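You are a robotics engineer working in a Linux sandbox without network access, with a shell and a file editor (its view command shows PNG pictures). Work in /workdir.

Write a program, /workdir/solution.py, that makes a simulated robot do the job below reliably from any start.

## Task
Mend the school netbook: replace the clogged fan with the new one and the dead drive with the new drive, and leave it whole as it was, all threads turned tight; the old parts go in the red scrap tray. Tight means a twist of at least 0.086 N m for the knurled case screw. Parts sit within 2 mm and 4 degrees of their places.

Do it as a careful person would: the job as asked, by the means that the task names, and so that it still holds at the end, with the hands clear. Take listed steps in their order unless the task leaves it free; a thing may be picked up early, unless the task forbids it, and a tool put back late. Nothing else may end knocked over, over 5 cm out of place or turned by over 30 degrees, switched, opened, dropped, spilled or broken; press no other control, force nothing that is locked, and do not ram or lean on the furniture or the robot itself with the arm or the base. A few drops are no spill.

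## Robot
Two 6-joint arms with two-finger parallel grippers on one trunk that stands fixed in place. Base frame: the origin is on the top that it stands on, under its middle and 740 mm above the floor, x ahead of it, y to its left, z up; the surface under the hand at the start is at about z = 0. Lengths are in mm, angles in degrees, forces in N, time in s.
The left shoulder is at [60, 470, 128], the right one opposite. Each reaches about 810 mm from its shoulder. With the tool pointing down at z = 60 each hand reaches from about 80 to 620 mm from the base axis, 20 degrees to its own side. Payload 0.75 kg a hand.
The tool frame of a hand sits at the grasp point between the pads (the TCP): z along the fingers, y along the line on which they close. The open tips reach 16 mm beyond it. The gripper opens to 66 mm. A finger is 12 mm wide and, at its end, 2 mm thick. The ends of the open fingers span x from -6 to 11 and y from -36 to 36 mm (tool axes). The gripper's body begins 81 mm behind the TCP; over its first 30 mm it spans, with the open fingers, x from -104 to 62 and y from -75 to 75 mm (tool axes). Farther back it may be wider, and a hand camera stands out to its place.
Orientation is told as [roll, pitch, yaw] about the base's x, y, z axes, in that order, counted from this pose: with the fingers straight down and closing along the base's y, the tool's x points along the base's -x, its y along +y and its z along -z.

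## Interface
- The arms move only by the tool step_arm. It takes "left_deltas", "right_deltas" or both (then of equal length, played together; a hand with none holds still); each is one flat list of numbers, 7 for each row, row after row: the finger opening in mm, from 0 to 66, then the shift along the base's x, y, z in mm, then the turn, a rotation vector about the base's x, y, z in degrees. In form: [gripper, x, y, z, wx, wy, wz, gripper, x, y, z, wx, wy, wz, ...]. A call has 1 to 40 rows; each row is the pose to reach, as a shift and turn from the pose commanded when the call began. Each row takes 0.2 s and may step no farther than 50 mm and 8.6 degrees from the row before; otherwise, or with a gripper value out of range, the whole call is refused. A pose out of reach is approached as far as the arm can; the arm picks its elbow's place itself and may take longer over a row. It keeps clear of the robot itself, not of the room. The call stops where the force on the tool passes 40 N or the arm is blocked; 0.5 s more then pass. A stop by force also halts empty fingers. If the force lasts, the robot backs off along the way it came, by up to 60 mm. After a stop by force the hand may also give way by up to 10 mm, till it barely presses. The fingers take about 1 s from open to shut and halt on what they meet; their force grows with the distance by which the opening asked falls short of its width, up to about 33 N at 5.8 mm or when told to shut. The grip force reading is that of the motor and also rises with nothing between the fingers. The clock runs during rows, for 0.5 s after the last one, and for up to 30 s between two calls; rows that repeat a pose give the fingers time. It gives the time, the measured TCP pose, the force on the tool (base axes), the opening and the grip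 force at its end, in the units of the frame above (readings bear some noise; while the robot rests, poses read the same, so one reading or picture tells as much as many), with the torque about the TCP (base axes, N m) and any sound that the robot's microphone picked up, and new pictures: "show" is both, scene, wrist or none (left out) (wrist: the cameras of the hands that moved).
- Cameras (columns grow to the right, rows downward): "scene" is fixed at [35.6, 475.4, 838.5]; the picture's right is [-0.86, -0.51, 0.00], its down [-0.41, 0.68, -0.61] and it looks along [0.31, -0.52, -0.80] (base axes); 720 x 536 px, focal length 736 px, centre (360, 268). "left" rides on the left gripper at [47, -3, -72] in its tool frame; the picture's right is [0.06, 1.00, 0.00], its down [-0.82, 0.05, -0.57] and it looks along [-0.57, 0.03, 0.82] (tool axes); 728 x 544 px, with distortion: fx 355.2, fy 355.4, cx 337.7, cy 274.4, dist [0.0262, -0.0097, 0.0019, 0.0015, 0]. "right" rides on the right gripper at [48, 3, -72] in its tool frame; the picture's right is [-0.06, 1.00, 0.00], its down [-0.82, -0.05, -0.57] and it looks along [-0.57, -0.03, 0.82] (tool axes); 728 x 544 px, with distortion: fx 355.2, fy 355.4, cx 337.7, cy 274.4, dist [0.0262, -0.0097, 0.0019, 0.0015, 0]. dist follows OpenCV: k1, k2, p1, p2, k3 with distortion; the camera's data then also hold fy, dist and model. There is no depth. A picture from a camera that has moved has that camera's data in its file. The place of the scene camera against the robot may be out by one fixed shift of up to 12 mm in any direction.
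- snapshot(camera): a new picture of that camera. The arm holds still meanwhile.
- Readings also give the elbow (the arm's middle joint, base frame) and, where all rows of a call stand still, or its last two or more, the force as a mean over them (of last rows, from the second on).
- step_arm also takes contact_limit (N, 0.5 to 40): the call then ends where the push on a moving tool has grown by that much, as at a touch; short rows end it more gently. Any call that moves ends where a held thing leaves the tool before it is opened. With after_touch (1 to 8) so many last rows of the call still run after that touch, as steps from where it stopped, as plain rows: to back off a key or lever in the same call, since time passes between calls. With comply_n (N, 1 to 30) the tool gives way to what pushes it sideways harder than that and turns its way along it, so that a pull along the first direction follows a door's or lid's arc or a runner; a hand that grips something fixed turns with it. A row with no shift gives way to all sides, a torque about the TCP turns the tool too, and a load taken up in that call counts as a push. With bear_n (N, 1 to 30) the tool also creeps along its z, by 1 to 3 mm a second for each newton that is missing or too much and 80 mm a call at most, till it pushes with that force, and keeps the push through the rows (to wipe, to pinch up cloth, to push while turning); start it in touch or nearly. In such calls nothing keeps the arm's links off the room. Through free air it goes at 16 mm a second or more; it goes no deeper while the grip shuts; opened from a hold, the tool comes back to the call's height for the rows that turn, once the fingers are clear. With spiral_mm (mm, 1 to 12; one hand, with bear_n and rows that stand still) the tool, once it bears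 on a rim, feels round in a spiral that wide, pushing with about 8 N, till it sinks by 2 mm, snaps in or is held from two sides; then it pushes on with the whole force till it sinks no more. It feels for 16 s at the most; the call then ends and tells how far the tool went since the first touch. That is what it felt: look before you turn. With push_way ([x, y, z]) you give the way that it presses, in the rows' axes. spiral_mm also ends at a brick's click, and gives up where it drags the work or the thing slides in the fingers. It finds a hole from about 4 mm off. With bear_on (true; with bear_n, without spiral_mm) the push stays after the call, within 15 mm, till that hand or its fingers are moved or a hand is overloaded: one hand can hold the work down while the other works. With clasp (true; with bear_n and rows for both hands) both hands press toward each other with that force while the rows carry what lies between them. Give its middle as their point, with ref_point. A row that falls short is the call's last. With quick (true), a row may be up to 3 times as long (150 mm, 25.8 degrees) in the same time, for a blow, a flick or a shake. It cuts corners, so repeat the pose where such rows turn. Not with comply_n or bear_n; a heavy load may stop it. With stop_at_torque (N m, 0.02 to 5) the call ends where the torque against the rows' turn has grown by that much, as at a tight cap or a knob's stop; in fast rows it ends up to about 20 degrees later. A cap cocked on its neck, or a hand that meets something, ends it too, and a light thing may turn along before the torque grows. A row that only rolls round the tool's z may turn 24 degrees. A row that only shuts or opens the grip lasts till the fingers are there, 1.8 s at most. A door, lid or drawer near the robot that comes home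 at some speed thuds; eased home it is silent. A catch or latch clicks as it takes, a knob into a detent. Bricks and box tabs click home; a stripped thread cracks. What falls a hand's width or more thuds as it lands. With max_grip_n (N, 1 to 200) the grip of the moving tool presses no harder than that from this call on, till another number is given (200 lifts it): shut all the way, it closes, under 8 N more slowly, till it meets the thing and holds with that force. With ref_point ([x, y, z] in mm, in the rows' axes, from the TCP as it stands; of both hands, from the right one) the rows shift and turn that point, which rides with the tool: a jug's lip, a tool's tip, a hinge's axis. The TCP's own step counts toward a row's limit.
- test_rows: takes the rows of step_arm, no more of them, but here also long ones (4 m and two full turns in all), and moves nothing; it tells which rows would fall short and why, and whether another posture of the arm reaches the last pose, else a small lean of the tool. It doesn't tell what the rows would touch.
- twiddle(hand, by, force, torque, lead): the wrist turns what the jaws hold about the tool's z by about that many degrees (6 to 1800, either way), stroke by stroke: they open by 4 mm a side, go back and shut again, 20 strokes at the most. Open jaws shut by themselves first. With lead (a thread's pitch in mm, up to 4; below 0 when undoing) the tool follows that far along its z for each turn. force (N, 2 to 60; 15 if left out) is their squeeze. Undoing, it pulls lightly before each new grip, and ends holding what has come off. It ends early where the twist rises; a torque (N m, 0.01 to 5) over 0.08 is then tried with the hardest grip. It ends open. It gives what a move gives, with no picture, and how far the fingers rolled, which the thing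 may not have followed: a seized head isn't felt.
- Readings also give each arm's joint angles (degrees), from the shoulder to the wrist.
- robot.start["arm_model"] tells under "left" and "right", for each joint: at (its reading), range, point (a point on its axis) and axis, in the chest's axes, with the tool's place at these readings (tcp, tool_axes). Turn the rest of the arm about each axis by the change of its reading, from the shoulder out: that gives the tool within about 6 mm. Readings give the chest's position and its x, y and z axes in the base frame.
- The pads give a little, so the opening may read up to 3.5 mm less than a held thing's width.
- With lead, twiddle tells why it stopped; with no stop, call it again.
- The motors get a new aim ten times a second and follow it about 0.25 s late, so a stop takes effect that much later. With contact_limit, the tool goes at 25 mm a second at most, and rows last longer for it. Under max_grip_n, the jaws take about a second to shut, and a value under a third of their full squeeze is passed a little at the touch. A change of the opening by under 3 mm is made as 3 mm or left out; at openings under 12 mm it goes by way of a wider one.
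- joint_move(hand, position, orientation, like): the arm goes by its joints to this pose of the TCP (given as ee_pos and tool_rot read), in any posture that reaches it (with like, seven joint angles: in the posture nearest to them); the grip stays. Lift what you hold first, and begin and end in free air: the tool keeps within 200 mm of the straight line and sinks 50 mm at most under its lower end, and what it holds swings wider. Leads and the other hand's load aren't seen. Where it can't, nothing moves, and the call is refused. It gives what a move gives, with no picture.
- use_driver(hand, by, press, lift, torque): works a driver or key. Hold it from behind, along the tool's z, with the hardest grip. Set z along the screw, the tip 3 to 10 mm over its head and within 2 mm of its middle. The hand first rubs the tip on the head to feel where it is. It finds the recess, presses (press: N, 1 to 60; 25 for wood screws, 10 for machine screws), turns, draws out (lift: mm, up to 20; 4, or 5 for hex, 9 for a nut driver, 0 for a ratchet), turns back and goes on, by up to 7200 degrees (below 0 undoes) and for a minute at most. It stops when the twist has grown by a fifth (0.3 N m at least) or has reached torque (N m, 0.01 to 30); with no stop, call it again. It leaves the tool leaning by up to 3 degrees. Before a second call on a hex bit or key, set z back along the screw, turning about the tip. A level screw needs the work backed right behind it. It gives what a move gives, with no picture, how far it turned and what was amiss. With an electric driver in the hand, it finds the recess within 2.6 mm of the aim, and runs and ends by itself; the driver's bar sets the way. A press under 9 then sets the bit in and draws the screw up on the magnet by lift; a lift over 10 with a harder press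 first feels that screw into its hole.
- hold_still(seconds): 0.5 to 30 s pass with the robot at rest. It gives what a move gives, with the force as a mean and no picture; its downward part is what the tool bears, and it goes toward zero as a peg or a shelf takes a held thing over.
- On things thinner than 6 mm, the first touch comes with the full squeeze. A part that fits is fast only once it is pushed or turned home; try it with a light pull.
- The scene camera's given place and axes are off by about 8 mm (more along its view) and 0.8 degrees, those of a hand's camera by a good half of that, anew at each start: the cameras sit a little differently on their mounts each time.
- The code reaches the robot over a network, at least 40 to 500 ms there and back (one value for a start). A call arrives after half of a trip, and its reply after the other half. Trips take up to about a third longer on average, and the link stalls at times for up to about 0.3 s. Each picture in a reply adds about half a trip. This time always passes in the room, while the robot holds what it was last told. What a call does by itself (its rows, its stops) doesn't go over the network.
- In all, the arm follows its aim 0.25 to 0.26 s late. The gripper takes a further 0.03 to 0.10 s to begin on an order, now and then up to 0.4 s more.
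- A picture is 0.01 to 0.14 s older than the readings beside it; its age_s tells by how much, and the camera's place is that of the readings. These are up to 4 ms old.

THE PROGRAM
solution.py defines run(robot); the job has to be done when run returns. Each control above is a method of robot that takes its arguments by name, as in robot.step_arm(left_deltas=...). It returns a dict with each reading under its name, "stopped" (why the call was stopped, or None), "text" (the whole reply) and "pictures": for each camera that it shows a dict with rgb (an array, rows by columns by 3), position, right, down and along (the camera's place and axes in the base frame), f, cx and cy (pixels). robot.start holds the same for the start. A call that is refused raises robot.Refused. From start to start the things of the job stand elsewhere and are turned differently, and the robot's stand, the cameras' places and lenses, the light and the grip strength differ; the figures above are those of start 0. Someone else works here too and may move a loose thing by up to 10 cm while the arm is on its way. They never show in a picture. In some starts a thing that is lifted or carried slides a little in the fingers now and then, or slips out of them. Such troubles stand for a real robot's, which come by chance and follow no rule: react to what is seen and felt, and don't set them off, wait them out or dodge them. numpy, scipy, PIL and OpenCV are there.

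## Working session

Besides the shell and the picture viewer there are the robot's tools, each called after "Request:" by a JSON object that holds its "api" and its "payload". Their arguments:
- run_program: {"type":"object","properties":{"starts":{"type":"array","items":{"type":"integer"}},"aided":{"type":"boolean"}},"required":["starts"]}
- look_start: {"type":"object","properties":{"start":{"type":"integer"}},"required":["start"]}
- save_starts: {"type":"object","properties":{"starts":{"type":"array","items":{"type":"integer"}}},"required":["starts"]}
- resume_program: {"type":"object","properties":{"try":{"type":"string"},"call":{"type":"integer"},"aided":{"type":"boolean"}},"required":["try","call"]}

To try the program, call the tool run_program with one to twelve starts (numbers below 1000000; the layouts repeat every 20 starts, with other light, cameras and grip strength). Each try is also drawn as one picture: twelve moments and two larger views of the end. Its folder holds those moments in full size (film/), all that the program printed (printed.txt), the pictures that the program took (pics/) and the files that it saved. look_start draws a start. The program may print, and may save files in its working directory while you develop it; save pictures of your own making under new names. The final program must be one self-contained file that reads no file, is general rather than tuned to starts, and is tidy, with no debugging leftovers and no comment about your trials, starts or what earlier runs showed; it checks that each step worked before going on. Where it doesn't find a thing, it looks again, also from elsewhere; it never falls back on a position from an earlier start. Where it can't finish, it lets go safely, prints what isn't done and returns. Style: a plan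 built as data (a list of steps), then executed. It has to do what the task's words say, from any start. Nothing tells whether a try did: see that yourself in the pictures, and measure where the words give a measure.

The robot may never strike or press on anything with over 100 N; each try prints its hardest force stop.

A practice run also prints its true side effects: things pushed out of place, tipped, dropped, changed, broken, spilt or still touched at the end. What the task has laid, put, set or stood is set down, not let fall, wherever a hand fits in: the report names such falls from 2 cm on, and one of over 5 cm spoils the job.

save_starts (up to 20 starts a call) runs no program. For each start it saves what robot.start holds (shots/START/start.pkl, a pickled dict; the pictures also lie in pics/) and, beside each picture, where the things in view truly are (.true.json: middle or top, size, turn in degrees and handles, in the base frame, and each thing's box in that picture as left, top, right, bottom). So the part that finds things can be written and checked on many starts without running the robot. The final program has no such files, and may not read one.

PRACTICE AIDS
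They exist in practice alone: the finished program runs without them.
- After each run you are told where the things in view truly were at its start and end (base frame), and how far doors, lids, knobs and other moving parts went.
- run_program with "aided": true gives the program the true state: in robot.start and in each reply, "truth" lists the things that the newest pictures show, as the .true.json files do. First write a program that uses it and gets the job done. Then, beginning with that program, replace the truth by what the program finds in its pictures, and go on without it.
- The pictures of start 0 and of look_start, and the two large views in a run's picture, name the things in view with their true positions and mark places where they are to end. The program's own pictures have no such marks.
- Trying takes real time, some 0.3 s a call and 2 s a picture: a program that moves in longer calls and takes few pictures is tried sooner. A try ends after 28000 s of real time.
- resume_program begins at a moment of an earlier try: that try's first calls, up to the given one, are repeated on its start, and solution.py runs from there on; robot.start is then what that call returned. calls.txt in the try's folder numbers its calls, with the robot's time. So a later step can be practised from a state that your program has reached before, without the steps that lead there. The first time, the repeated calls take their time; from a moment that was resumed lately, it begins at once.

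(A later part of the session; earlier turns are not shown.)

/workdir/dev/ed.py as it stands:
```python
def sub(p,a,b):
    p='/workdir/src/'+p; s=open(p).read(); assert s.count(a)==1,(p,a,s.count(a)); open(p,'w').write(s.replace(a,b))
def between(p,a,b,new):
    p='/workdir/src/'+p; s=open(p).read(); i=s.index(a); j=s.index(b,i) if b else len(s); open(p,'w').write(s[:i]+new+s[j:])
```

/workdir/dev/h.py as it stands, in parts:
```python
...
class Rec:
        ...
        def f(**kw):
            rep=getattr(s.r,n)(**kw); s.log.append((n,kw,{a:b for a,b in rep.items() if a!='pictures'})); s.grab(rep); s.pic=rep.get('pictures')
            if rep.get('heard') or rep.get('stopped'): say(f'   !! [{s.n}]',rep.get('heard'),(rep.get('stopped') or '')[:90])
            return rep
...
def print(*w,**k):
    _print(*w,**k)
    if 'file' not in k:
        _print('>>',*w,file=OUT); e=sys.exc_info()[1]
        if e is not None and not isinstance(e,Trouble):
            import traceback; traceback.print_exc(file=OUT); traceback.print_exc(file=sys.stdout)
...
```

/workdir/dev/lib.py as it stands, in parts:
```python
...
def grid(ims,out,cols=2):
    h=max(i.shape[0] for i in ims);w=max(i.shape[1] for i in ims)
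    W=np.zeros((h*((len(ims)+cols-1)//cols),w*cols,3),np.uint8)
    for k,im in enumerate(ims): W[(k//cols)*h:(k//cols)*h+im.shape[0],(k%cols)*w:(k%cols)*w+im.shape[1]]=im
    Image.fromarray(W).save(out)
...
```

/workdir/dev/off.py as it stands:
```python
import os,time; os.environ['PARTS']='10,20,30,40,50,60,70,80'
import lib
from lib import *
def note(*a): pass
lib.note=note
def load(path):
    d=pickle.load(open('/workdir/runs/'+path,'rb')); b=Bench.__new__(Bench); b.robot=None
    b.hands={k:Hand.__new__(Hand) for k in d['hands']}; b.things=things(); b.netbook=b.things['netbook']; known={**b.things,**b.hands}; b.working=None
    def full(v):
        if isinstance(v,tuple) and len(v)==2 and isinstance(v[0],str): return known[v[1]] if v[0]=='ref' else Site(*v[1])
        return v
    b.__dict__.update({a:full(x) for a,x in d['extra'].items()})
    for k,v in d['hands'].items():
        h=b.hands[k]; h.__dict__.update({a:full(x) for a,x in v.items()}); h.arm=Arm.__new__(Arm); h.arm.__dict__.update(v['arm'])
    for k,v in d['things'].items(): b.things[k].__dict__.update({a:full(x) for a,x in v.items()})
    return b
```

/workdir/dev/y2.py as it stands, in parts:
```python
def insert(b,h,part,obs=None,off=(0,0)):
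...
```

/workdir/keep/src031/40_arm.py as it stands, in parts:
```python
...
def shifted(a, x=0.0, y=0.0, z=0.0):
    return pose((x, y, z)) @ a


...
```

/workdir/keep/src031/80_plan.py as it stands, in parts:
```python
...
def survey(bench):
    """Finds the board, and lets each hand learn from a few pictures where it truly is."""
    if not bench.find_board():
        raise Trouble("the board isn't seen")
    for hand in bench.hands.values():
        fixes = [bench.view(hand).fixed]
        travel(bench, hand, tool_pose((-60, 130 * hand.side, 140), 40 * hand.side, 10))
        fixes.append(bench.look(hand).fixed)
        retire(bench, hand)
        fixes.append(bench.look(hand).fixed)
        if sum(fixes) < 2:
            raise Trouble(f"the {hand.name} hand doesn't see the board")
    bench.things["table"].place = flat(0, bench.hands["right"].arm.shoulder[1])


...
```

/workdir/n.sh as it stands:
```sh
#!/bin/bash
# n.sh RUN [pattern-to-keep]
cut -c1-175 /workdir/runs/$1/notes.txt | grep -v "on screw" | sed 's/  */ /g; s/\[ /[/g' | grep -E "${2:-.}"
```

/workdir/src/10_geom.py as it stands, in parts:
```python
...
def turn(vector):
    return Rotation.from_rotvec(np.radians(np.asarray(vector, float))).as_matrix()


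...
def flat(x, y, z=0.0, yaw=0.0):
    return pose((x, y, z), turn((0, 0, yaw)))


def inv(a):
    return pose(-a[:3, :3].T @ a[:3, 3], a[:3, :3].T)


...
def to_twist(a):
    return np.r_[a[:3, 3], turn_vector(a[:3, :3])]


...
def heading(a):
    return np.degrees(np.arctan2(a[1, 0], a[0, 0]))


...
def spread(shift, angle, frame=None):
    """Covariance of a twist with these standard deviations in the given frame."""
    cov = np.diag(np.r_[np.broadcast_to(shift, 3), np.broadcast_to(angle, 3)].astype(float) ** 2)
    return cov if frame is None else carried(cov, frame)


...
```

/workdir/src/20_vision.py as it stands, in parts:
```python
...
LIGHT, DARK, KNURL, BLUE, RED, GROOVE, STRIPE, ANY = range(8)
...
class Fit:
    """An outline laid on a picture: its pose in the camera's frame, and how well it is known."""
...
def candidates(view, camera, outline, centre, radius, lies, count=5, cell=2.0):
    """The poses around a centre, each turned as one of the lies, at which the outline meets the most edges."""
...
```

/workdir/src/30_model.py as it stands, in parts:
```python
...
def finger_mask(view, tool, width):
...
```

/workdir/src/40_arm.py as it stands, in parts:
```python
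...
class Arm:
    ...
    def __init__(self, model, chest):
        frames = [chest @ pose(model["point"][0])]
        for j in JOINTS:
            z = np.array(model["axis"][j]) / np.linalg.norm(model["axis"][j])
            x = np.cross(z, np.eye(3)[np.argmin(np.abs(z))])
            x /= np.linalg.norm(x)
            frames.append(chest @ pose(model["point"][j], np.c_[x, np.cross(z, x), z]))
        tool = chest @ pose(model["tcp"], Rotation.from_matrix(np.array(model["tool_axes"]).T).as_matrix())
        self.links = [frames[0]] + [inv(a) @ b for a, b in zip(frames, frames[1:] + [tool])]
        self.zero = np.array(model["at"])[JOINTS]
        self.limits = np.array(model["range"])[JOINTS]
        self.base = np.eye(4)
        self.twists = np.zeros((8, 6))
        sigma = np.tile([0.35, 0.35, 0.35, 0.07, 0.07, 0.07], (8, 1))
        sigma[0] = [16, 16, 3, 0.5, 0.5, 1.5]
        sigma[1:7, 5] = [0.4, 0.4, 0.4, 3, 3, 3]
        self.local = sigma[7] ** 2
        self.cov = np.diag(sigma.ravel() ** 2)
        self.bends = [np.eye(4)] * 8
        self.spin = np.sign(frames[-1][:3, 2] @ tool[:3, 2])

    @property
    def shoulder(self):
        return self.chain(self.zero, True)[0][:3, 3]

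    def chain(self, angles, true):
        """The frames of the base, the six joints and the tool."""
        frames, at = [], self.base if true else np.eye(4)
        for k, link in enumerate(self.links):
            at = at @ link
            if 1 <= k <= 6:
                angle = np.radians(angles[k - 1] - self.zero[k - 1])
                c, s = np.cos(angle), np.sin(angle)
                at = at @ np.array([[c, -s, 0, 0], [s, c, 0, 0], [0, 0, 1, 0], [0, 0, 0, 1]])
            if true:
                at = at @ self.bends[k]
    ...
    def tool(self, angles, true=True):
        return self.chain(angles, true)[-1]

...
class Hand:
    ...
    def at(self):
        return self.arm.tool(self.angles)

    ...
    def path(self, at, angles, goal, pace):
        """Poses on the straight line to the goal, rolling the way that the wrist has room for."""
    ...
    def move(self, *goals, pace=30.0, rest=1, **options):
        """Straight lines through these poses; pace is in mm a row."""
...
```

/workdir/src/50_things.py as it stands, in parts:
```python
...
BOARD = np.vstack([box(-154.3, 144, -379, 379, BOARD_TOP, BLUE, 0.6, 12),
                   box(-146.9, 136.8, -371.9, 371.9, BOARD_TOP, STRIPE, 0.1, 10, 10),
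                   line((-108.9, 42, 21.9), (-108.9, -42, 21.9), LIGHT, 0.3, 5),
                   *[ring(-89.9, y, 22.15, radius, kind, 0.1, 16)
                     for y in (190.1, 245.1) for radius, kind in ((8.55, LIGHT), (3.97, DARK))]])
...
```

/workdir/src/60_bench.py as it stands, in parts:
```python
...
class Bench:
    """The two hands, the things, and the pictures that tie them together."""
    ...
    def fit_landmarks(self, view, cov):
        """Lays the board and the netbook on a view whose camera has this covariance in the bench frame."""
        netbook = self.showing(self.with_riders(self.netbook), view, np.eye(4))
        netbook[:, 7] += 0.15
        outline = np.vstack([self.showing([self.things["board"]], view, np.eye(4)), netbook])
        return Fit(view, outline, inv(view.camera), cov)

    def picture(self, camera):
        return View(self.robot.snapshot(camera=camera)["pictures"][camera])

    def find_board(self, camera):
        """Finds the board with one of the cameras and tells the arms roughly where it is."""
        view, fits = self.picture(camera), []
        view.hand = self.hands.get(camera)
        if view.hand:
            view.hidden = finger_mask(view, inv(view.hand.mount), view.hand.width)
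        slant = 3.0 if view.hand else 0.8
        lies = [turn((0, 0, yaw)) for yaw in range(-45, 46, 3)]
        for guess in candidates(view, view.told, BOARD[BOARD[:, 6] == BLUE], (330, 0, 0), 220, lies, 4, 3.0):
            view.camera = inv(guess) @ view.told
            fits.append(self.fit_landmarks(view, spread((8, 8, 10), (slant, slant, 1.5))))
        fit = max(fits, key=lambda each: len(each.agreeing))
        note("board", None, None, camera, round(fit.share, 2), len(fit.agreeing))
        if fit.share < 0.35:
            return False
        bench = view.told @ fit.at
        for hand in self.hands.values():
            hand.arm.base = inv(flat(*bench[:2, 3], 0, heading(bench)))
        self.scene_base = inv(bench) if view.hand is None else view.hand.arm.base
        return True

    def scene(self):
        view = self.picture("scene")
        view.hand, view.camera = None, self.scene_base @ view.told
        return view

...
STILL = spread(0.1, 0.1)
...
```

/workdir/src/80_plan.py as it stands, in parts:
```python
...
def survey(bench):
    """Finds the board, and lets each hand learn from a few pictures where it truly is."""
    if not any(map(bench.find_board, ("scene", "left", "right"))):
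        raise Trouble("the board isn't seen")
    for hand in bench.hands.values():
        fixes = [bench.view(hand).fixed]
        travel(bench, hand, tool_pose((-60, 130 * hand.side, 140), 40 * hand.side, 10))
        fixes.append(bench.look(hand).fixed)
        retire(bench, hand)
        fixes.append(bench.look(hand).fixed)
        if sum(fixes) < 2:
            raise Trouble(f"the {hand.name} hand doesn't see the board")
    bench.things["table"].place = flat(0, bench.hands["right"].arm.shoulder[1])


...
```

View /workdir/v/a.png

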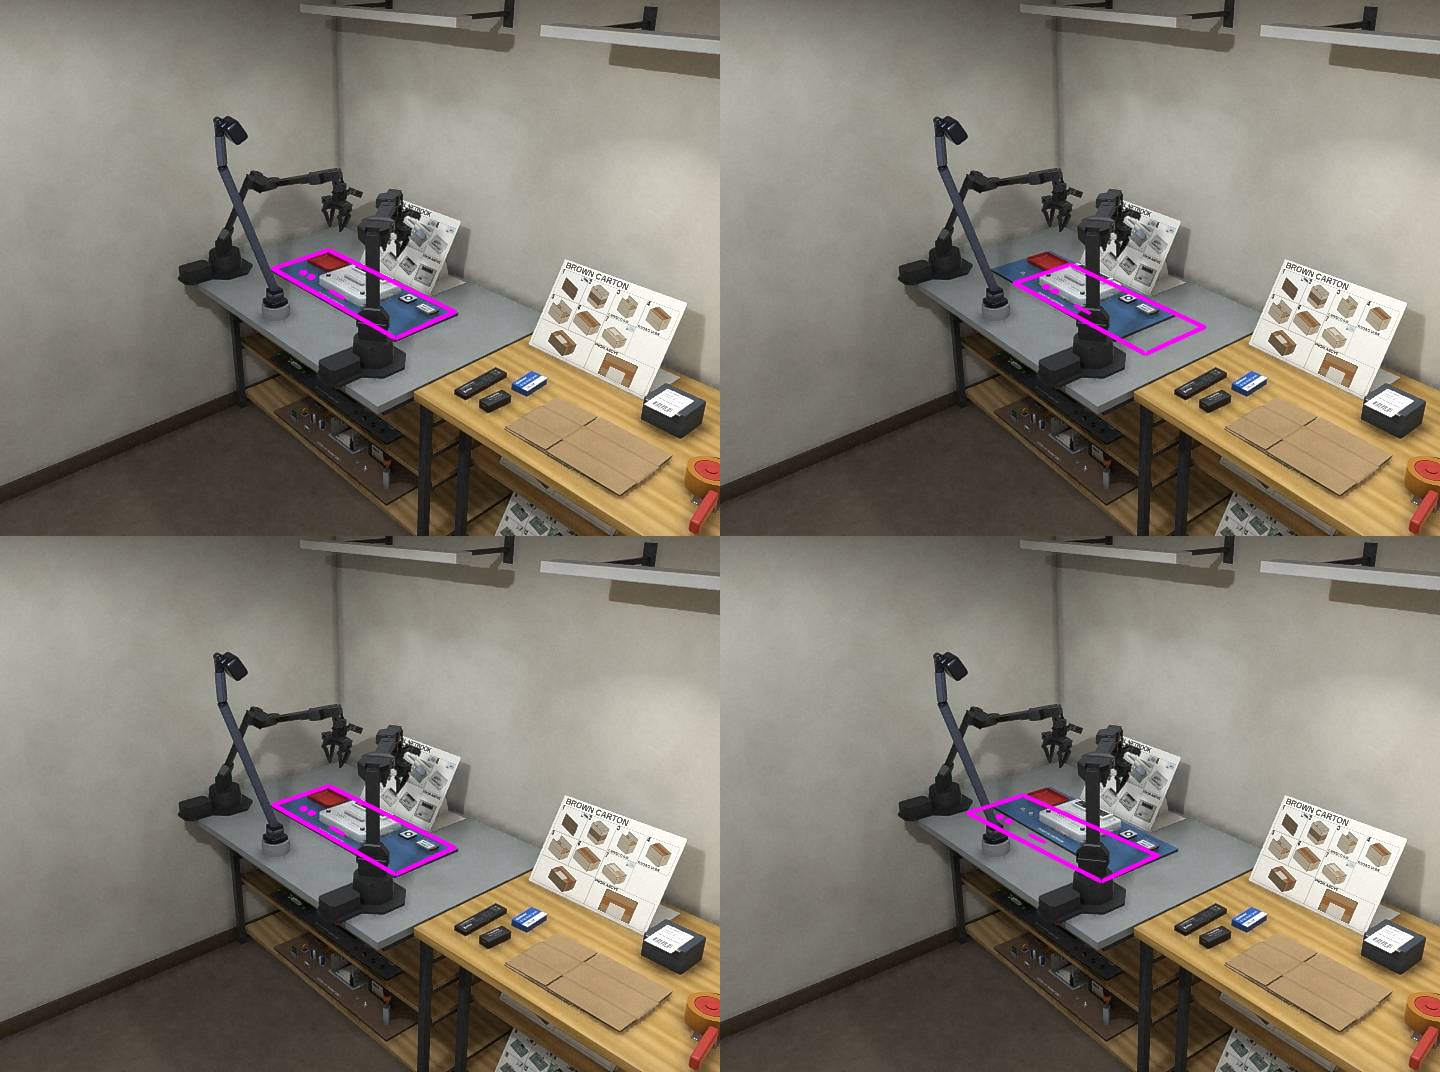

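Request:
{"api": "save_starts", "payload": {"starts": [100,101,102,103,104,105,106,107,108,109,110,111,112,113,114,115,116,117,118,119]}}

```text
shots/100: start.pkl, pics/000_scene.true.json, pics/000_right.true.json, pics/000_left.true.json
shots/101: start.pkl, pics/000_scene.true.json, pics/000_right.true.json, pics/000_left.true.json
shots/102: start.pkl, pics/000_scene.true.json, pics/000_right.true.json, pics/000_left.true.json
shots/103: start.pkl, pics/000_scene.true.json, pics/000_right.true.json, pics/000_left.true.json
shots/104: start.pkl, pics/000_scene.true.json, pics/000_right.true.json, pics/000_left.true.json
shots/105: start.pkl, pics/000_scene.true.json, pics/000_right.true.json, pics/000_left.true.json
shots/106: start.pkl, pics/000_scene.true.json, pics/000_right.true.json, pics/000_left.true.json
shots/107: start.pkl, pics/000_scene.true.json, pics/000_right.true.json, pics/000_left.true.json
shots/108: start.pkl, pics/000_scene.true.json, pics/000_right.true.json, pics/000_left.true.json
shots/109: start.pkl, pics/000_scene.true.json, pics/000_right.true.json, pics/000_left.true.json
shots/110: start.pkl, pics/000_scene.true.json, pics/000_right.true.json, pics/000_left.true.json
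shots/111: start.pkl, pics/000_scene.true.json, pics/000_right.true.json, pics/000_left.true.json
shots/112: start.pkl, pics/000_scene.true.json, pics/000_right.true.json, pics/000_left.true.json
shots/113: start.pkl, pics/000_scene.true.json, pics/000_right.true.json, pics/000_left.true.json
shots/114: start.pkl, pics/000_scene.true.json, pics/000_right.true.json, pics/000_left.true.json
shots/115: start.pkl, pics/000_scene.true.json, pics/000_right.true.json, pics/000_left.true.json
shots/116: start.pkl, pics/000_scene.true.json, pics/000_right.true.json, pics/000_left.true.json
shots/117: start.pkl, pics/000_scene.true.json, pics/000_right.true.json, pics/000_left.true.json
shots/118: start.pkl, pics/000_scene.true.json, pics/000_right.true.json, pics/000_left.true.json
shots/119: start.pkl, pics/000_scene.true.json, pics/000_right.true.json, pics/000_left.true.json
```

Request:
{"api": "save_starts", "payload": {"starts": [120,121,122,123,124,125,126,127,128,129,130,131,132,133,134,135,136,137,138,139]}}

```text
shots/120: start.pkl, pics/000_scene.true.json, pics/000_right.true.json, pics/000_left.true.json
shots/121: start.pkl, pics/000_scene.true.json, pics/000_right.true.json, pics/000_left.true.json
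shots/122: start.pkl, pics/000_scene.true.json, pics/000_right.true.json, pics/000_left.true.json
shots/123: start.pkl, pics/000_scene.true.json, pics/000_right.true.json, pics/000_left.true.json
shots/124: start.pkl, pics/000_scene.true.json, pics/000_right.true.json, pics/000_left.true.json
shots/125: start.pkl, pics/000_scene.true.json, pics/000_right.true.json, pics/000_left.true.json
shots/126: start.pkl, pics/000_scene.true.json, pics/000_right.true.json, pics/000_left.true.json
shots/127: start.pkl, pics/000_scene.true.json, pics/000_right.true.json, pics/000_left.true.json
shots/128: start.pkl, pics/000_scene.true.json, pics/000_right.true.json, pics/000_left.true.json
shots/129: start.pkl, pics/000_scene.true.json, pics/000_right.true.json, pics/000_left.true.json
shots/130: start.pkl, pics/000_scene.true.json, pics/000_right.true.json, pics/000_left.true.json
shots/131: start.pkl, pics/000_scene.true.json, pics/000_right.true.json, pics/000_left.true.json
shots/132: start.pkl, pics/000_scene.true.json, pics/000_right.true.json, pics/000_left.true.json
shots/133: start.pkl, pics/000_scene.true.json, pics/000_right.true.json, pics/000_left.true.json
shots/134: start.pkl, pics/000_scene.true.json, pics/000_right.true.json, pics/000_left.true.json
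shots/135: start.pkl, pics/000_scene.true.json, pics/000_right.true.json, pics/000_left.true.json
shots/136: start.pkl, pics/000_scene.true.json, pics/000_right.true.json, pics/000_left.true.json
shots/137: start.pkl, pics/000_scene.true.json, pics/000_right.true.json, pics/000_left.true.json
shots/138: start.pkl, pics/000_scene.true.json, pics/000_right.true.json, pics/000_left.true.json
shots/139: start.pkl, pics/000_scene.true.json, pics/000_right.true.json, pics/000_left.true.json
```

Request:
{"api": "save_starts", "payload": {"starts": [140,141,142,143,144,145,146,147,148,149,150,151,152,153,154,155,156,157,158,159]}}

```text
shots/140: start.pkl, pics/000_scene.true.json, pics/000_right.true.json, pics/000_left.true.json
shots/141: start.pkl, pics/000_scene.true.json, pics/000_right.true.json, pics/000_left.true.json
shots/142: start.pkl, pics/000_scene.true.json, pics/000_right.true.json, pics/000_left.true.json
shots/143: start.pkl, pics/000_scene.true.json, pics/000_right.true.json, pics/000_left.true.json
shots/144: start.pkl, pics/000_scene.true.json, pics/000_right.true.json, pics/000_left.true.json
shots/145: start.pkl, pics/000_scene.true.json, pics/000_right.true.json, pics/000_left.true.json
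shots/146: start.pkl, pics/000_scene.true.json, pics/000_right.true.json, pics/000_left.true.json
shots/147: start.pkl, pics/000_scene.true.json, pics/000_right.true.json, pics/000_left.true.json
shots/148: start.pkl, pics/000_scene.true.json, pics/000_right.true.json, pics/000_left.true.json
shots/149: start.pkl, pics/000_scene.true.json, pics/000_right.true.json, pics/000_left.true.json
shots/150: start.pkl, pics/000_scene.true.json, pics/000_right.true.json, pics/000_left.true.json
shots/151: start.pkl, pics/000_scene.true.json, pics/000_right.true.json, pics/000_left.true.json
shots/152: start.pkl, pics/000_scene.true.json, pics/000_right.true.json, pics/000_left.true.json
shots/153: start.pkl, pics/000_scene.true.json, pics/000_right.true.json, pics/000_left.true.json
shots/154: start.pkl, pics/000_scene.true.json, pics/000_right.true.json, pics/000_left.true.json
shots/155: start.pkl, pics/000_scene.true.json, pics/000_right.true.json, pics/000_left.true.json
shots/156: start.pkl, pics/000_scene.true.json, pics/000_right.true.json, pics/000_left.true.json
shots/157: start.pkl, pics/000_scene.true.json, pics/000_right.true.json, pics/000_left.true.json
shots/158: start.pkl, pics/000_scene.true.json, pics/000_right.true.json, pics/000_left.true.json
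shots/159: start.pkl, pics/000_scene.true.json, pics/000_right.true.json, pics/000_left.true.json
```

Request:
{"api": "save_starts", "payload": {"starts": [160,161,162,163,164,165,166,167,168,169,170,171,172,173,174,175,176,177,178,32]}}

```text
shots/160: start.pkl, pics/000_scene.true.json, pics/000_right.true.json, pics/000_left.true.json
shots/161: start.pkl, pics/000_scene.true.json, pics/000_right.true.json, pics/000_left.true.json
shots/162: start.pkl, pics/000_scene.true.json, pics/000_right.true.json, pics/000_left.true.json
shots/163: start.pkl, pics/000_scene.true.json, pics/000_right.true.json, pics/000_left.true.json
shots/164: start.pkl, pics/000_scene.true.json, pics/000_right.true.json, pics/000_left.true.json
shots/165: start.pkl, pics/000_scene.true.json, pics/000_right.true.json, pics/000_left.true.json
shots/166: start.pkl, pics/000_scene.true.json, pics/000_right.true.json, pics/000_left.true.json
shots/167: start.pkl, pics/000_scene.true.json, pics/000_right.true.json, pics/000_left.true.json
shots/168: start.pkl, pics/000_scene.true.json, pics/000_right.true.json, pics/000_left.true.json
shots/169: start.pkl, pics/000_scene.true.json, pics/000_right.true.json, pics/000_left.true.json
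shots/170: start.pkl, pics/000_scene.true.json, pics/000_right.true.json, pics/000_left.true.json
shots/171: start.pkl, pics/000_scene.true.json, pics/000_right.true.json, pics/000_left.true.json
shots/172: start.pkl, pics/000_scene.true.json, pics/000_right.true.json, pics/000_left.true.json
shots/173: start.pkl, pics/000_scene.true.json, pics/000_right.true.json, pics/000_left.true.json
shots/174: start.pkl, pics/000_scene.true.json, pics/000_right.true.json, pics/000_left.true.json
shots/175: start.pkl, pics/000_scene.true.json, pics/000_right.true.json, pics/000_left.true.json
shots/176: start.pkl, pics/000_scene.true.json, pics/000_right.true.json, pics/000_left.true.json
shots/177: start.pkl, pics/000_scene.true.json, pics/000_right.true.json, pics/000_left.true.json
shots/178: start.pkl, pics/000_scene.true.json, pics/000_right.true.json, pics/000_left.true.json
shots/32: start.pkl, pics/000_scene.true.json, pics/000_right.true.json, pics/000_left.true.json
```

```bash
cd /workdir && cat > dev/t27.py <<'E'
from off import *
ks=sorted(int(k) for k in os.listdir('/workdir/shots'))
rows=[];ims=[];ims2=[]
for k in ks:
    s=pickle.load(open(f'/workdir/shots/{k}/start.pkl','rb')); P=s['pictures']
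    T={t['name']:t for c in('scene','left','right') for t in (lambda d:d if isinstance(d,list) else d.get('things',d))(json.load(open(f'/workdir/shots/{k}/pics/000_{c}.true.json')))}
    n=T['school netbook']
    rows.append([k,*P['scene']['position'],P['scene']['f'],*s['left_ee_pos'],*s['right_ee_pos'],P['left']['f'],P['left']['rgb'].mean(),P['right']['rgb'].mean(),*n.get('centre',n.get('middle'))[:2],n.get('yaw',0),*s['chest position'],*P['left']['rgb'].shape[:2]])
    if k>=100: ims.append(cv2.resize(np.asarray(P['scene']['rgb'])[...,:3],(180,134),interpolation=cv2.INTER_AREA)); ims2.append(cv2.resize(np.asarray(P['left']['rgb'])[::-1,::-1,:3],(180,134),interpolation=cv2.INTER_AREA))
rows=np.array(rows); np.set_printoptions(precision=0)
print(rows.min(0)); print(np.median(rows,0)); print(rows.max(0))
d=np.linalg.norm(rows[:,1:4]-(340,-45,0),axis=1); print(np.sort(d)); print(rows[d>1400,:5])
print(np.unique(rows[:,14:17],axis=0))
grid(ims,'/workdir/v/a.png',10); grid(ims2,'/workdir/v/b.png',10)
E
python3 dev/t27.py
```

```text
[    0. -1222. -2018.   337.   362.   272.    45.   229.   284.  -318.   230.   355.    69.    83.   295.   -45.   -90.    -0.    -0.   128.   544.   728.]
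[ 128.   71. -178.  982.  736.  338.   93.  230.  316. -177.  232.  355.  101.  114.  345.  -45.  -90.    0.    0.  128.  544.  728.]
[ 178.  130.  475. 1364.  736.  348.  170.  284.  420. -106.  323.  355.  133.  140.  345.    5.  -90.    0.    0.  128.  544.  728.]
[ 766.  869.  869.  907.  926.  927.  928.  936.  938.  965.  976.  991. 1000. 1008. 1012. 1016. 1028. 1030. 1030. 1031. 1031. 1031. 1032. 1033. 1033. 1033. 1033. 1033.
 1033. 1033. 1033. 1033. 1033. 1034. 1034. 1034. 1034. 1034. 1034. 1034. 1035. 1035. 1035. 1035. 1035. 1035. 1035. 1035. 1036. 1036. 1036. 1036. 1036. 1036. 1036. 1036.
 1036. 1036. 1037. 1037. 1037. 1037. 1037. 1037. 1037. 1037. 1037. 1037. 1037. 1037. 1037. 1037. 1037. 1037. 1037. 1037. 1038. 1038. 1038. 1038. 1038. 1039. 1039. 1039.
 1039. 1039. 1039. 1040. 1040. 1040. 1040. 1043. 1044. 1052. 1055. 1288. 1364. 1754. 2188. 2794.]
[[    5.  -302.  -941.  1364.   736.]
 [   32. -1222. -2018.  1215.   736.]
 [  107.  -654. -1756.   934.   736.]]
[[295.   5. -90.]
 [345. -45. -90.]
 [345.   5. -90.]]
```

View /workdir/v/b.png

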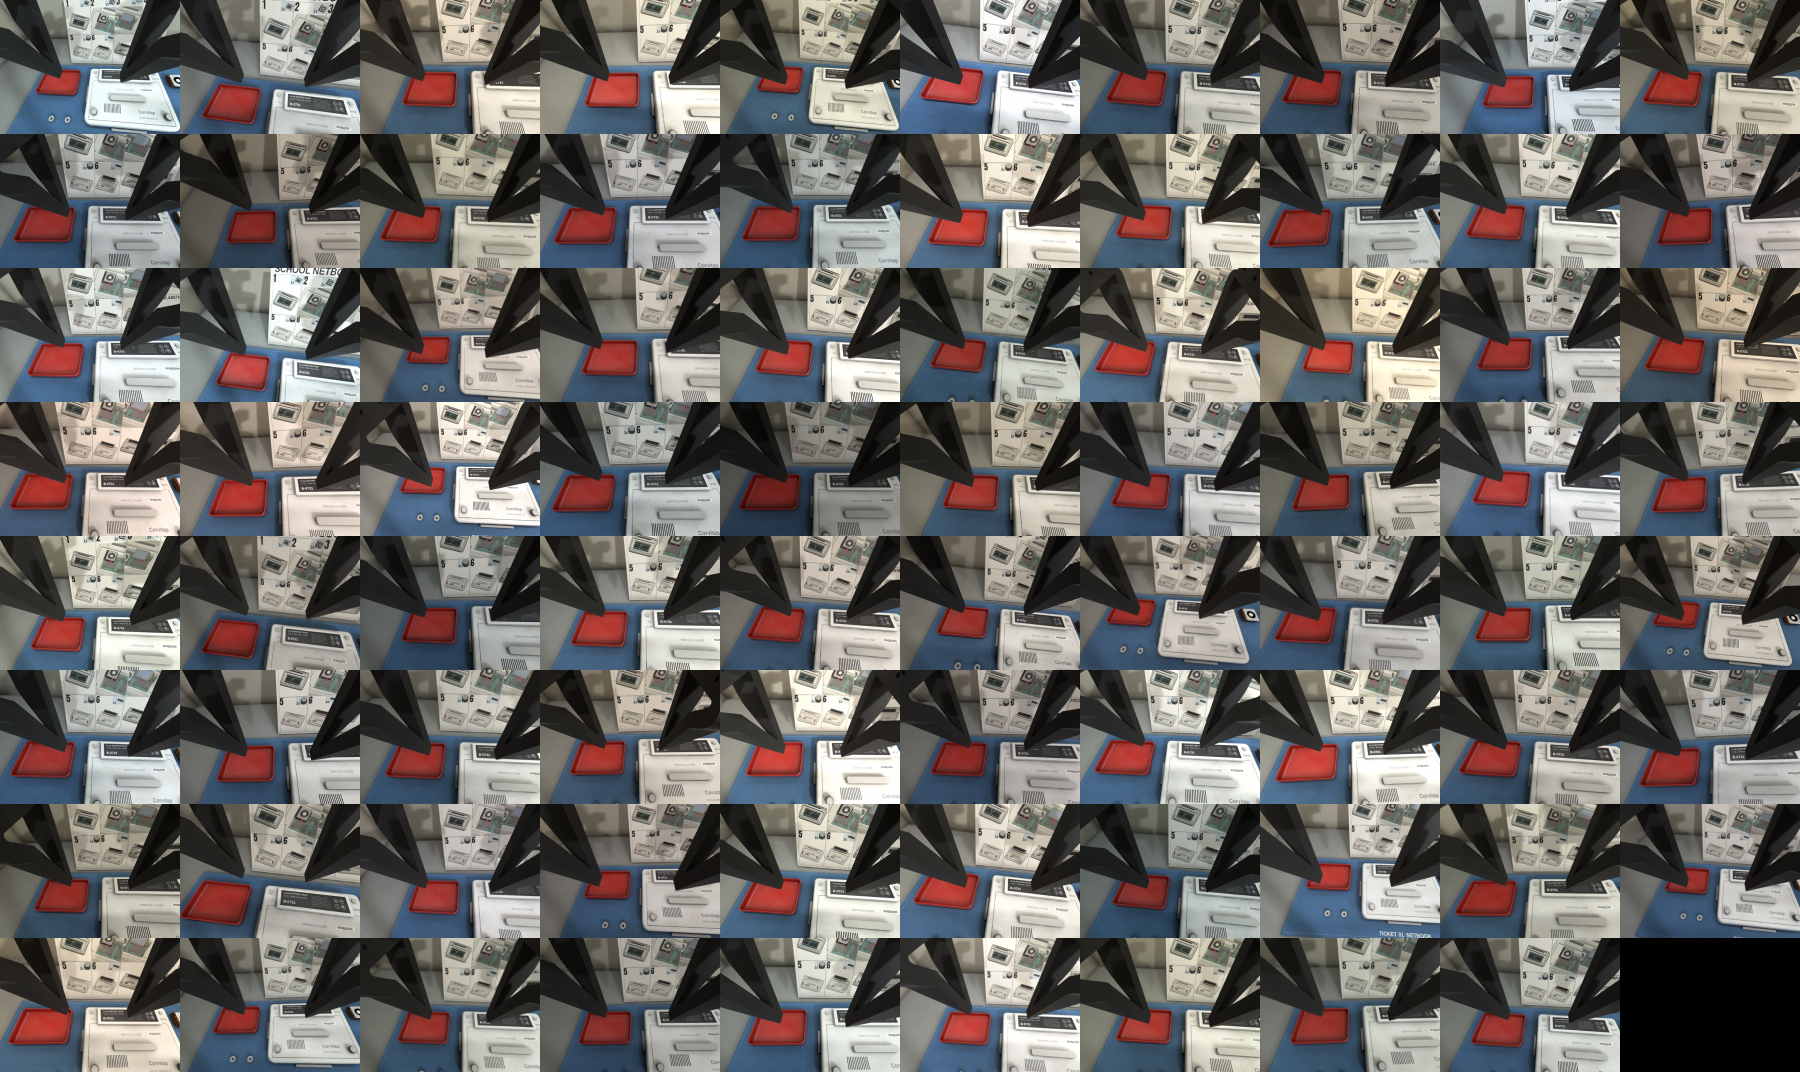

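```bash
cd /workdir && python3 - <<'E'
import sys; sys.path.insert(0,'dev')
from ed import *
between('60_bench.py','    def find_board(','    def scene(self)','''    def sight_board(self, camera):
        """Where the board lies in the robot's base frame, by what is told of one camera; or None."""
        view, fits = self.picture(camera), []
        view.hand = self.hands.get(camera)
        if view.hand:
            view.hidden = finger_mask(view, inv(view.hand.mount), view.hand.width)
        slant = 3.0 if view.hand else 0.8
        lies = [turn((0, 0, yaw)) for yaw in range(-45, 46, 3)]
        for guess in candidates(view, view.told, BOARD[BOARD[:, 6] == BLUE], (330, 0, 0), 220, lies, 4, 3.0):
            view.camera = inv(guess) @ view.told
            fits.append(self.fit_landmarks(view, spread((8, 8, 10), (slant, slant, 1.5))))
        fit = max(fits, key=Fit.merit)
        note("board", None, None, camera, round(fit.share, 2), len(fit.agreeing), to_twist(view.told @ fit.at))
        return view.told @ fit.at if fit.share > (0.7 if view.hand else 0.35) else None

    def find_board(self):
        """Tells the arms roughly where the board is, by the median of all cameras that show it."""
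        sightings = {camera: self.sight_board(camera) for camera in ("scene", *self.hands)}
        places = [(*at[:2, 3], 0, heading(at)) for at in sightings.values() if at is not None]
        if not places:
            return False
        board = flat(*np.median(places, axis=0))
        self.scene_base = inv(board if sightings["scene"] is None else sightings["scene"])
        for hand in self.hands.values():
            hand.arm.begin(inv(board))
        return True

''')
between('40_arm.py','        self.base = np.eye(4)\n','    @property\n    def shoulder','''        self.spin = np.sign(frames[-1][:3, 2] @ tool[:3, 2])
        self.begin(np.eye(4))

    def begin(self, base):
        """Starts the filter afresh from a rough pose of the robot's base in the bench frame."""
        self.base = base
        self.twists = np.zeros((8, 6))
        self.bends = [np.eye(4)] * 8
        sigma = np.tile([0.35, 0.35, 0.35, 0.07, 0.07, 0.07], (8, 1))
        sigma[0] = [5, 5, 3, 0.5, 0.5, 0.5]
        sigma[1:7, 5] = [0.4, 0.4, 0.4, 3, 3, 3]
        self.local = sigma[7] ** 2
        self.cov = np.diag(sigma.ravel() ** 2)
        self.cov[:6, :6] += spread((15, 15, 0), (0, 0, 2), inv(base @ self.links[0]))

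''')
sub('80_plan.py','''    if not any(map(bench.find_board, ("scene", "left", "right"))):
''','''    if not bench.find_board():
        for hand in bench.hands.values():
            hand.move(shifted(hand.at, x=-15, z=25))
''')
E
cat > dev/t25.py <<'E'
from off import *
import lib
from multiprocessing import Pool
cv2.setNumThreads(1)
class R:
    def __init__(s,k): s.start=pickle.load(open(f'/workdir/shots/{k}/start.pkl','rb'))
    def snapshot(s,camera): return s.start
def one(k):
    N=[]
    lib.note=lambda tag,*a: N.append(a[2:])
    r=R(k); b=Bench(r); ok=b.find_board()
    T={t['name']:t for c in('scene','left','right') for t in (lambda d:d if isinstance(d,list) else d.get('things',d))(json.load(open(f'/workdir/shots/{k}/pics/000_{c}.true.json')))}
    n=T['school netbook']; c=np.r_[n.get('centre',n.get('middle'))[:2],0]
    e=to_twist(inv(b.hands['left'].arm.base))[[0,1,5]]-c
    out=[k,*e]
    for h in b.hands.values():
        v=b.view(h); f=b.fit_landmarks(v,STILL); out+=[v.fixed,f.share,len(f.agreeing)]
    return out+[x[1] for x in N]+[np.linalg.norm(x[3][:2]-c[:2]) for x in N]
ks=sorted(int(k) for k in os.listdir('/workdir/shots'))
with Pool(2) as p: A=np.array(p.map(one,ks),float)
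print('k ex ey eyaw | fixed share n L | R | shares s l r | errs s l r')
print('min',A.min(0)); print('std',A.std(0)); print('max',A.max(0))
bad=(A[:,[5,8]].min(1)<0.85)|(A[:,10:13].min(1)<0.6)|(A[:,11:13].min(1)<0.85)|(A[:,13:].max(1)>45)
print(A[bad])
E
time OMP_NUM_THREADS=1 OPENBLAS_NUM_THREADS=1 python3 dev/t25.py
```

```text
k ex ey eyaw | fixed share n L | R | shares s l r | errs s l r
min [  0.   -22.74 -19.72  -1.61   1.     0.95 237.     1.     0.94 147.     0.43   0.56   0.92   1.22   2.13   2.64]
std [ 56.2    7.66   8.01   1.16   0.     0.01  94.76   0.     0.01 122.39   0.08   0.07   0.01  11.98   8.47   7.87]
max [178.    16.98  30.21   3.84   1.     1.   638.     1.     1.   618.     0.96   1.     1.   101.34  44.48  40.04]
[[  5.     8.96  11.53  -0.78   1.     0.99 469.     1.     0.99 396.     0.63   0.62   0.99  12.36  38.26  17.57]
 [ 32.    11.74   1.05   0.95   1.     0.98 377.     1.     0.98 261.     0.46   0.98   0.98 101.34  11.78  13.02]
 [107.     4.04   0.73   0.46   1.     1.   352.     1.     0.99 405.     0.55   1.     0.99  22.96  11.17  22.44]
 [140.   -16.2  -16.3    0.75   1.     1.   297.     1.     0.98 384.     0.43   1.     0.99  43.9   30.13   3.5 ]
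 [150.    -1.4   -4.71   1.6    1.     0.99 360.     1.     0.99 185.     0.87   0.64   0.99  24.34  31.81  24.9 ]
 [165.     1.85   9.18  -0.53   1.     1.   348.     1.     0.99 385.     0.83   0.69   0.99   2.85  44.48  16.22]
 [167.    -5.17  -8.12   0.26   1.     0.96 558.     1.     0.99 416.     0.77   0.56   0.99   1.38  16.93  17.89]]
real	1m48.230s
user	3m19.101s
sys	0m6.259s
```

```bash
cd /workdir && ./n.sh 036_start39 | awk '/undo the left screw call/{f=1} /stand the left screw/{f=0} f' | grep -v "^ drag$" | head -30;  ./n.sh 036_start39 | awk '/start the left screw call/{f=1} f' | head -70
```

```text
== 3 undo the left screw call 145 t=259.4
[155] loose L16.2 left screw [-67.7 103.7 42.7 -0.0 0.0 -0.0] T[-68,104,52]y-41t0 [-0.3 -0.2 -0.0 -0.0 0.1 0.2]
[170] loose L16.4 left screw [-67.6 103.8 43.4 -0.0 0.0 -0.1] T[-68,104,53]y-81t0 [0.3 0.1 0.3 0.1 0.0 -0.1]
[180] loose L16.4 left screw [-67.6 103.8 44.1 -0.0 0.0 -0.1] T[-68,104,54]y237t0 [-1.2 -0.3 0.5 0.0 0.1 -0.3]
[193] loose L16.2 left screw [-67.6 103.7 44.8 -0.0 0.0 0.1] T[-68,104,54]y197t0 [0.3 0.1 0.4 0.1 -0.1 -0.2]
[202] loose L16.4 left screw [-67.5 103.6 45.6 -0.0 0.0 0.1] T[-68,104,55]y157t0 [-0.1 -0.1 0.3 -0.1 0.2 -0.3]
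[215] loose L16.2 left screw [-67.4 103.3 46.3 -0.0 0.0 0.1] T[-68,104,56]y114t0 [-0.0 -0.0 0.4 0.2 -0.4 -0.9]
[224] loose L16.4 left screw [-67.4 103.3 46.8 -0.0 0.0 0.1] T[-68,104,56]y74t0 [0.8 -0.6 0.5 0.1 0.6 0.2]
[235] loose L16.4 left screw [-67.4 103.2 46.8 -0.0 0.0 0.1] T[-65,101,59]y37t1 [-2.4 2.7 -2.5 0.8 0.3 -0.1]
 drag -2.4/2 -2.4/2 -2.4/5
>> undo the left screw: the left screw isn't seen
[245] found L66.0 left screw [-64.7 106.6 55.8 1.0 -126.8 -126.9] T[-66,117,59]y90t89
[247] sighted L66.0 left screw [-65.9 105.6 60.0 0.4 132.2 121.7] T[-66,117,59]y90t89
[249] sighted L66.0 left screw [-65.9 106.8 56.7 1.0 -130.1 -123.5] T[-66,117,59]y90t89
[249] turn over L66.0 left screw [-65.9 106.8 56.7 1.0 -130.1 -123.5] T[-66,117,59]y90t89 90 [0.0 12.5 17.2 93.5 -93.5 49.7] [-90.8 245.1 17.2 17.3 17.3 88.8]
[268] gripped L16.2 left screw [-65.6 102.1 57.7 1.5 -126.5 -126.7] T[-67,117,59]y91t89 [-0.4 0.3 -0.8 -0.7 -0.0 -0.0] [0.3 -0.8 0.5 0.6 -0.0 0.0]
[270] in hand L16.2 left screw [-65.8 103.2 71.2 1.2 -124.5 -128.5] T[-66,115,72]y91t90 10 21 21 26 [0.0 0.5 3.0 -1.8 0.0 0.0]
[272] in hand L16.0 left screw [-92.6 243.6 39.6 20.2 19.8 88.6] T[-89,244,49]y-49t24 14 28 28 29 [-0.1 0.8 1.2 2.9 -0.0 -0.0]
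 drag -6.6/-3 -4.0/-2 -3.9/1 -3.9/6
[278] down L16.2 left screw [-89.6 243.1 19.5 16.6 17.2 88.3] T[-86,244,30]y-51t20 [-1.3 2.0 -2.3 0.5 0.4 0.4]
[284] found L66.0 left screw [-89.4 245.1 15.7 0.7 0.6 -0.0] T[-89,245,24]y-51t0
[286] sighted L66.0 left screw [-89.2 244.8 15.6 -0.4 -0.0 -0.0] T[-89,245,24]y-51t0
[288] sighted L66.0 left screw [-89.0 244.7 14.9 -0.6 0.1 -0.0] T[-89,245,24]y-51t0
== 13 start the left screw call 661 t=1124.7
[661] grip L30.2 left screw [-90.0 245.8 15.0 0.0 0.0 0.0] T[-90,246,24]y-51t0 (90, 0, (0, 0, 0)) 0.1
[674] gripped L16.0 left screw [-89.2 245.2 15.4 0.0 -0.3 0.1] T[-90,246,24]y-51t0 [-0.4 -0.5 0.2 -0.2 0.2 -0.0] [-0.6 -0.2 -0.0 -0.1 0.3 -0.0]
 drag 6.0/-2 4.2/-0 1.0/-1 -0.7/-1
[679] lifted L16.0 left screw [-89.0 244.5 26.3 -0.1 -0.1 15.5] T[-90,245,35]y-35t1 [-0.4 0.8 -0.7 0.2 -0.0 -0.0]
[680] in hand L16.0 left screw [-89.3 244.7 26.1 -0.2 -0.1 15.4] T[-90,245,35]y-35t1 20 21 20 25 [-0.0 0.0 -0.2 -0.1 -0.0 0.0]
[682] in hand L16.4 left screw [-69.8 103.6 63.3 0.2 0.0 0.1] T[-70,104,72]y-50t1 23 23 23 27 [-0.0 -0.0 -0.0 -0.0 -0.0 0.0]
 drag -2.2/-1 -1.8/2 -1.8/4
[686] down L16.4 left screw [-60.5 102.0 50.3 -0.1 -0.0 -0.4] T[-61,103,59]y-50t1 [0.2 1.5 -0.3 0.1 0.0 0.4]
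[688] in hand L16.4 left screw [-59.7 100.1 54.9 -0.4 -0.1 -0.1] T[-60,101,64]y-50t1 21 21 21 27 [-0.0 0.0 0.0 -0.0 -0.0 -0.0]
 drag -4.2/-1 -2.6/1 -2.2/3 -1.8/5
[698] down L16.2 left screw [-67.4 103.2 47.1 -0.1 -0.2 -0.1] T[-68,101,57]y-43t10 [-0.9 0.4 -0.3 0.1 0.2 0.1]
[699] in hand L16.2 left screw [-67.5 102.1 44.9 1.2 -0.2 -0.1] T[-68,101,57]y-43t10 5 21 21 28 [0.0 -1.4 -2.2 1.3 0.0 -0.0]
>> start the left screw: the left screw isn't seen at its site
[706] found L66.0 left screw [-66.6 105.9 47.2 32.1 3.6 -16.0] T[-67,100,56]y-46t27
[708] sighted L66.0 left screw [-67.5 105.5 46.9 30.8 1.6 0.6] T[-67,100,56]y-46t27
[710] sighted L66.0 left screw [-69.2 105.6 48.6 33.4 2.4 18.1] T[-67,100,56]y-46t27
[710] turn over L66.0 left screw [-69.2 105.6 48.6 33.4 2.4 18.1] T[-67,100,56]y-46t27 42 [0.0 1.3 26.1 115.8 115.8 -21.5] [-89.9 245.1 14.8 0.0 0.0 90.0]
[725] gripped L16.0 left screw [-69.3 107.7 49.4 41.8 4.2 11.4] T[-68,100,56]y-42t27 [0.3 -0.4 -0.7 0.0 0.1 -0.3] [0.3 -0.6 0.9 -0.1 -0.2 -0.3]
[727] in hand L16.0 left screw [-69.2 107.3 63.4 41.8 4.2 11.5] T[-68,100,69]y-42t27 11 10 11 27 [0.0 0.0 0.0 0.0 0.0 0.0]
[729] in hand L16.0 left screw [-92.2 244.8 39.1 0.2 -0.0 90.2] T[-90,245,48]y38t15 12 14 12 26 [0.0 0.0 0.0 0.0 0.0 0.0]
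 drag -8.7/-1 -8.3/4 -8.1/9
[736] down L16.4 left screw [-90.2 244.9 21.4 -0.2 0.0 89.9] T[-88,245,31]y39t15 [0.3 0.2 -6.6 0.2 0.1 0.1]
 drag -24.5/7
[743] found L66.0 left screw [-117.4 245.4 30.9 179.6 -0.0 -6.3] T[-118,245,22]y-47t180
[747] sighted L66.0 left screw [-118.5 245.0 13.4 6.4 -0.4 -0.0] T[-118,245,22]y-47t180
[751] found L66.0 left screw [-119.1 246.1 30.3 178.6 0.0 2.0] T[-118,245,22]y-47t180
[755] sighted L66.0 left screw [-118.4 244.9 12.9 5.2 -1.1 -0.0] T[-118,245,22]y-47t180
[757] sighted L66.0 left screw [-117.2 244.3 30.8 -176.4 -0.0 5.3] T[-118,245,22]y-47t180
[757] turn over L66.0 left screw [-117.2 244.3 30.8 -176.4 -0.0 5.3] T[-118,245,22]y-47t180 180 [0.0 5.2 -1.0 26.6 -26.6 87.1] [-215.4 529.0 14.7 63.7 110
[769] gripped L16.2 left screw [-118.3 245.0 31.9 -127.4 -127.0 -0.0] T[-118,245,22]y-46t180 [0.3 0.4 0.5 0.1 -0.0 0.2] [0.1 0.2 -0.6 0.1 -0.0 -0.1]
[771] in hand L16.2 left screw [-118.4 245.2 43.2 -127.1 -127.1 -0.3] T[-118,245,33]y-46t180 17 21 17 22 [-0.0 0.0 -0.1 0.0 0.0 -0.0]
[773] in hand L16.2 left screw [-199.1 133.7 52.5 79.4 117.7 66.0] T[-192,138,46]y-8t125 20 20 20 22 [0.0 0.0 0.0 0.0 0.0 0.0]
 drag -36.4/43
[789] down L16.2 left screw [-199.1 132.1 52.4 79.2 117.7 66.1] T[-192,137,46]y-8t125 [-16.3 -25.7 -37.7 0.7 -14.7 3.9]
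 drag -46.7/15 -51.5/-5 -57.2/7
[800] found L66.0 left screw [-171.4 156.8 19.3 175.7 -0.0 -1.8] T[-172,156,10]y-37t180
[804] sighted L66.0 left screw [-172.0 155.2 1.1 2.4 0.2 0.0] T[-172,156,10]y-37t180
[806] sighted L66.0 left screw [-172.7 156.5 1.7 -3.1 -0.2 -0.0] T[-172,156,10]y-37t180
[806] grip L66.0 left screw [-172.7 156.5 1.7 0.0 0.0 0.0] T[-172,156,10]y-37t180 (90, 6, (0, 0, 0)) 0.5
>> start the left screw: the left screw isn't where it was
[814] found L66.0 left screw [-172.0 155.3 1.1 2.2 0.5 -0.0] T[-172,156,10]y-37t180
[818] sighted L66.0 left screw [-171.5 156.9 19.1 176.2 -0.0 -0.9] T[-172,156,10]y-37t180
[820] sighted L66.0 left screw [-172.5 156.5 1.8 -3.4 -0.6 -0.0] T[-172,156,10]y-37t180
[820] grip L66.0 left screw [-172.5 156.5 1.8 0.0 0.0 0.0] T[-172,156,10]y-37t180 (90, 6, (0, 0, 0)) 0.5
>> start the left screw: the left screw isn't where it was
[830] found L66.0 left screw [-171.6 156.9 18.9 176.0 -0.0 -1.6] T[-172,156,10]y-37t180
[834] sighted L66.0 left screw [-172.5 157.1 18.7 175.6 0.0 1.8] T[-172,156,10]y-37t180
>> start the left screw: the left screw isn't found
[882] found L66.0 left screw [-171.7 156.9 18.9 176.5 0.0 -1.1] T[-172,156,10]y-37t180
[886] sighted L66.0 left screw [-171.4 157.0 18.5 176.1 -0.0 -1.3] T[-172,156,10]y-37t180
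[888] sighted L66.0 left screw [-172.4 156.4 2.1 -4.0 -1.6 -0.0] T[-172,156,10]y-37t180
[890] found L66.0 left screw [-172.4 156.6 2.2 -3.1 -1.2 -0.0] T[-172,156,10]y-37t180
[894] sighted L66.0 left screw [-171.9 155.3 0.9 2.1 -0.1 0.0] T[-172,156,10]y-37t180
[894] grip L66.0 left screw [-171.9 155.3 0.9 0.0 0.0 0.0] T[-172,156,10]y-37t180 (90, 6, (0, 0, 0)) 2.5
>> start the left screw: the left screw isn't where it was
[904] found L66.0 left screw [-172.3 156.9 18.9 176.3 -0.0 1.2] T[-172,156,10]y-37t180
[908] sighted L66.0 left screw [-171.5 157.1 18.6 175.8 0.0 -1.9] T[-172,156,10]y-37t180
[910] sighted L66.0 left screw [-172.5 156.4 2.1 -4.3 -1.1 -0.0] T[-172,156,10]y-37t180
[912] found L66.0 left screw [-172.5 156.7 2.0 -2.6 -0.6 -0.0] T[-172,156,10]y-37t180
[916] sighted L66.0 left screw [-172.0 155.3 0.8 2.0 0.2 0.0] T[-172,156,10]y-37t180
[916] grip L66.0 left screw [-172.0 155.3 0.8 0.0 0.0 0.0] T[-172,156,10]y-37t180 (90, 6, (0, 0, 0)) 2.9
>> start the left screw: the left screw isn't where it was
[926] found L66.0 left screw [-171.2 156.8 18.7 176.4 -0.0 -3.5] T[-172,156,10]y-37t180
[930] sighted L66.0 left screw [-172.8 156.7 19.3 176.5 0.0 3.2] T[-172,156,10]y-37t180
[937] found left screw [-172.1 157.7 8.1 63.1 72.9 76.9] T[-172,156,10]y-37t180
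[941] sighted L66.0 left screw [-172.4 156.7 18.8 177.4 -0.0 2.5] T[-172,156,10]y-37t180
[976] found R66.0 left screw [-262.0 -188.2 38.3 92.3 17.6 16.6] T[-69,-102,56]y75t0
>> start the left screw: the left screw isn't found
[985] found L66.0 left screw [-172.7 155.7 1.3 0.6 -5.0 0.0] T[-172,156,10]y-37t180
```

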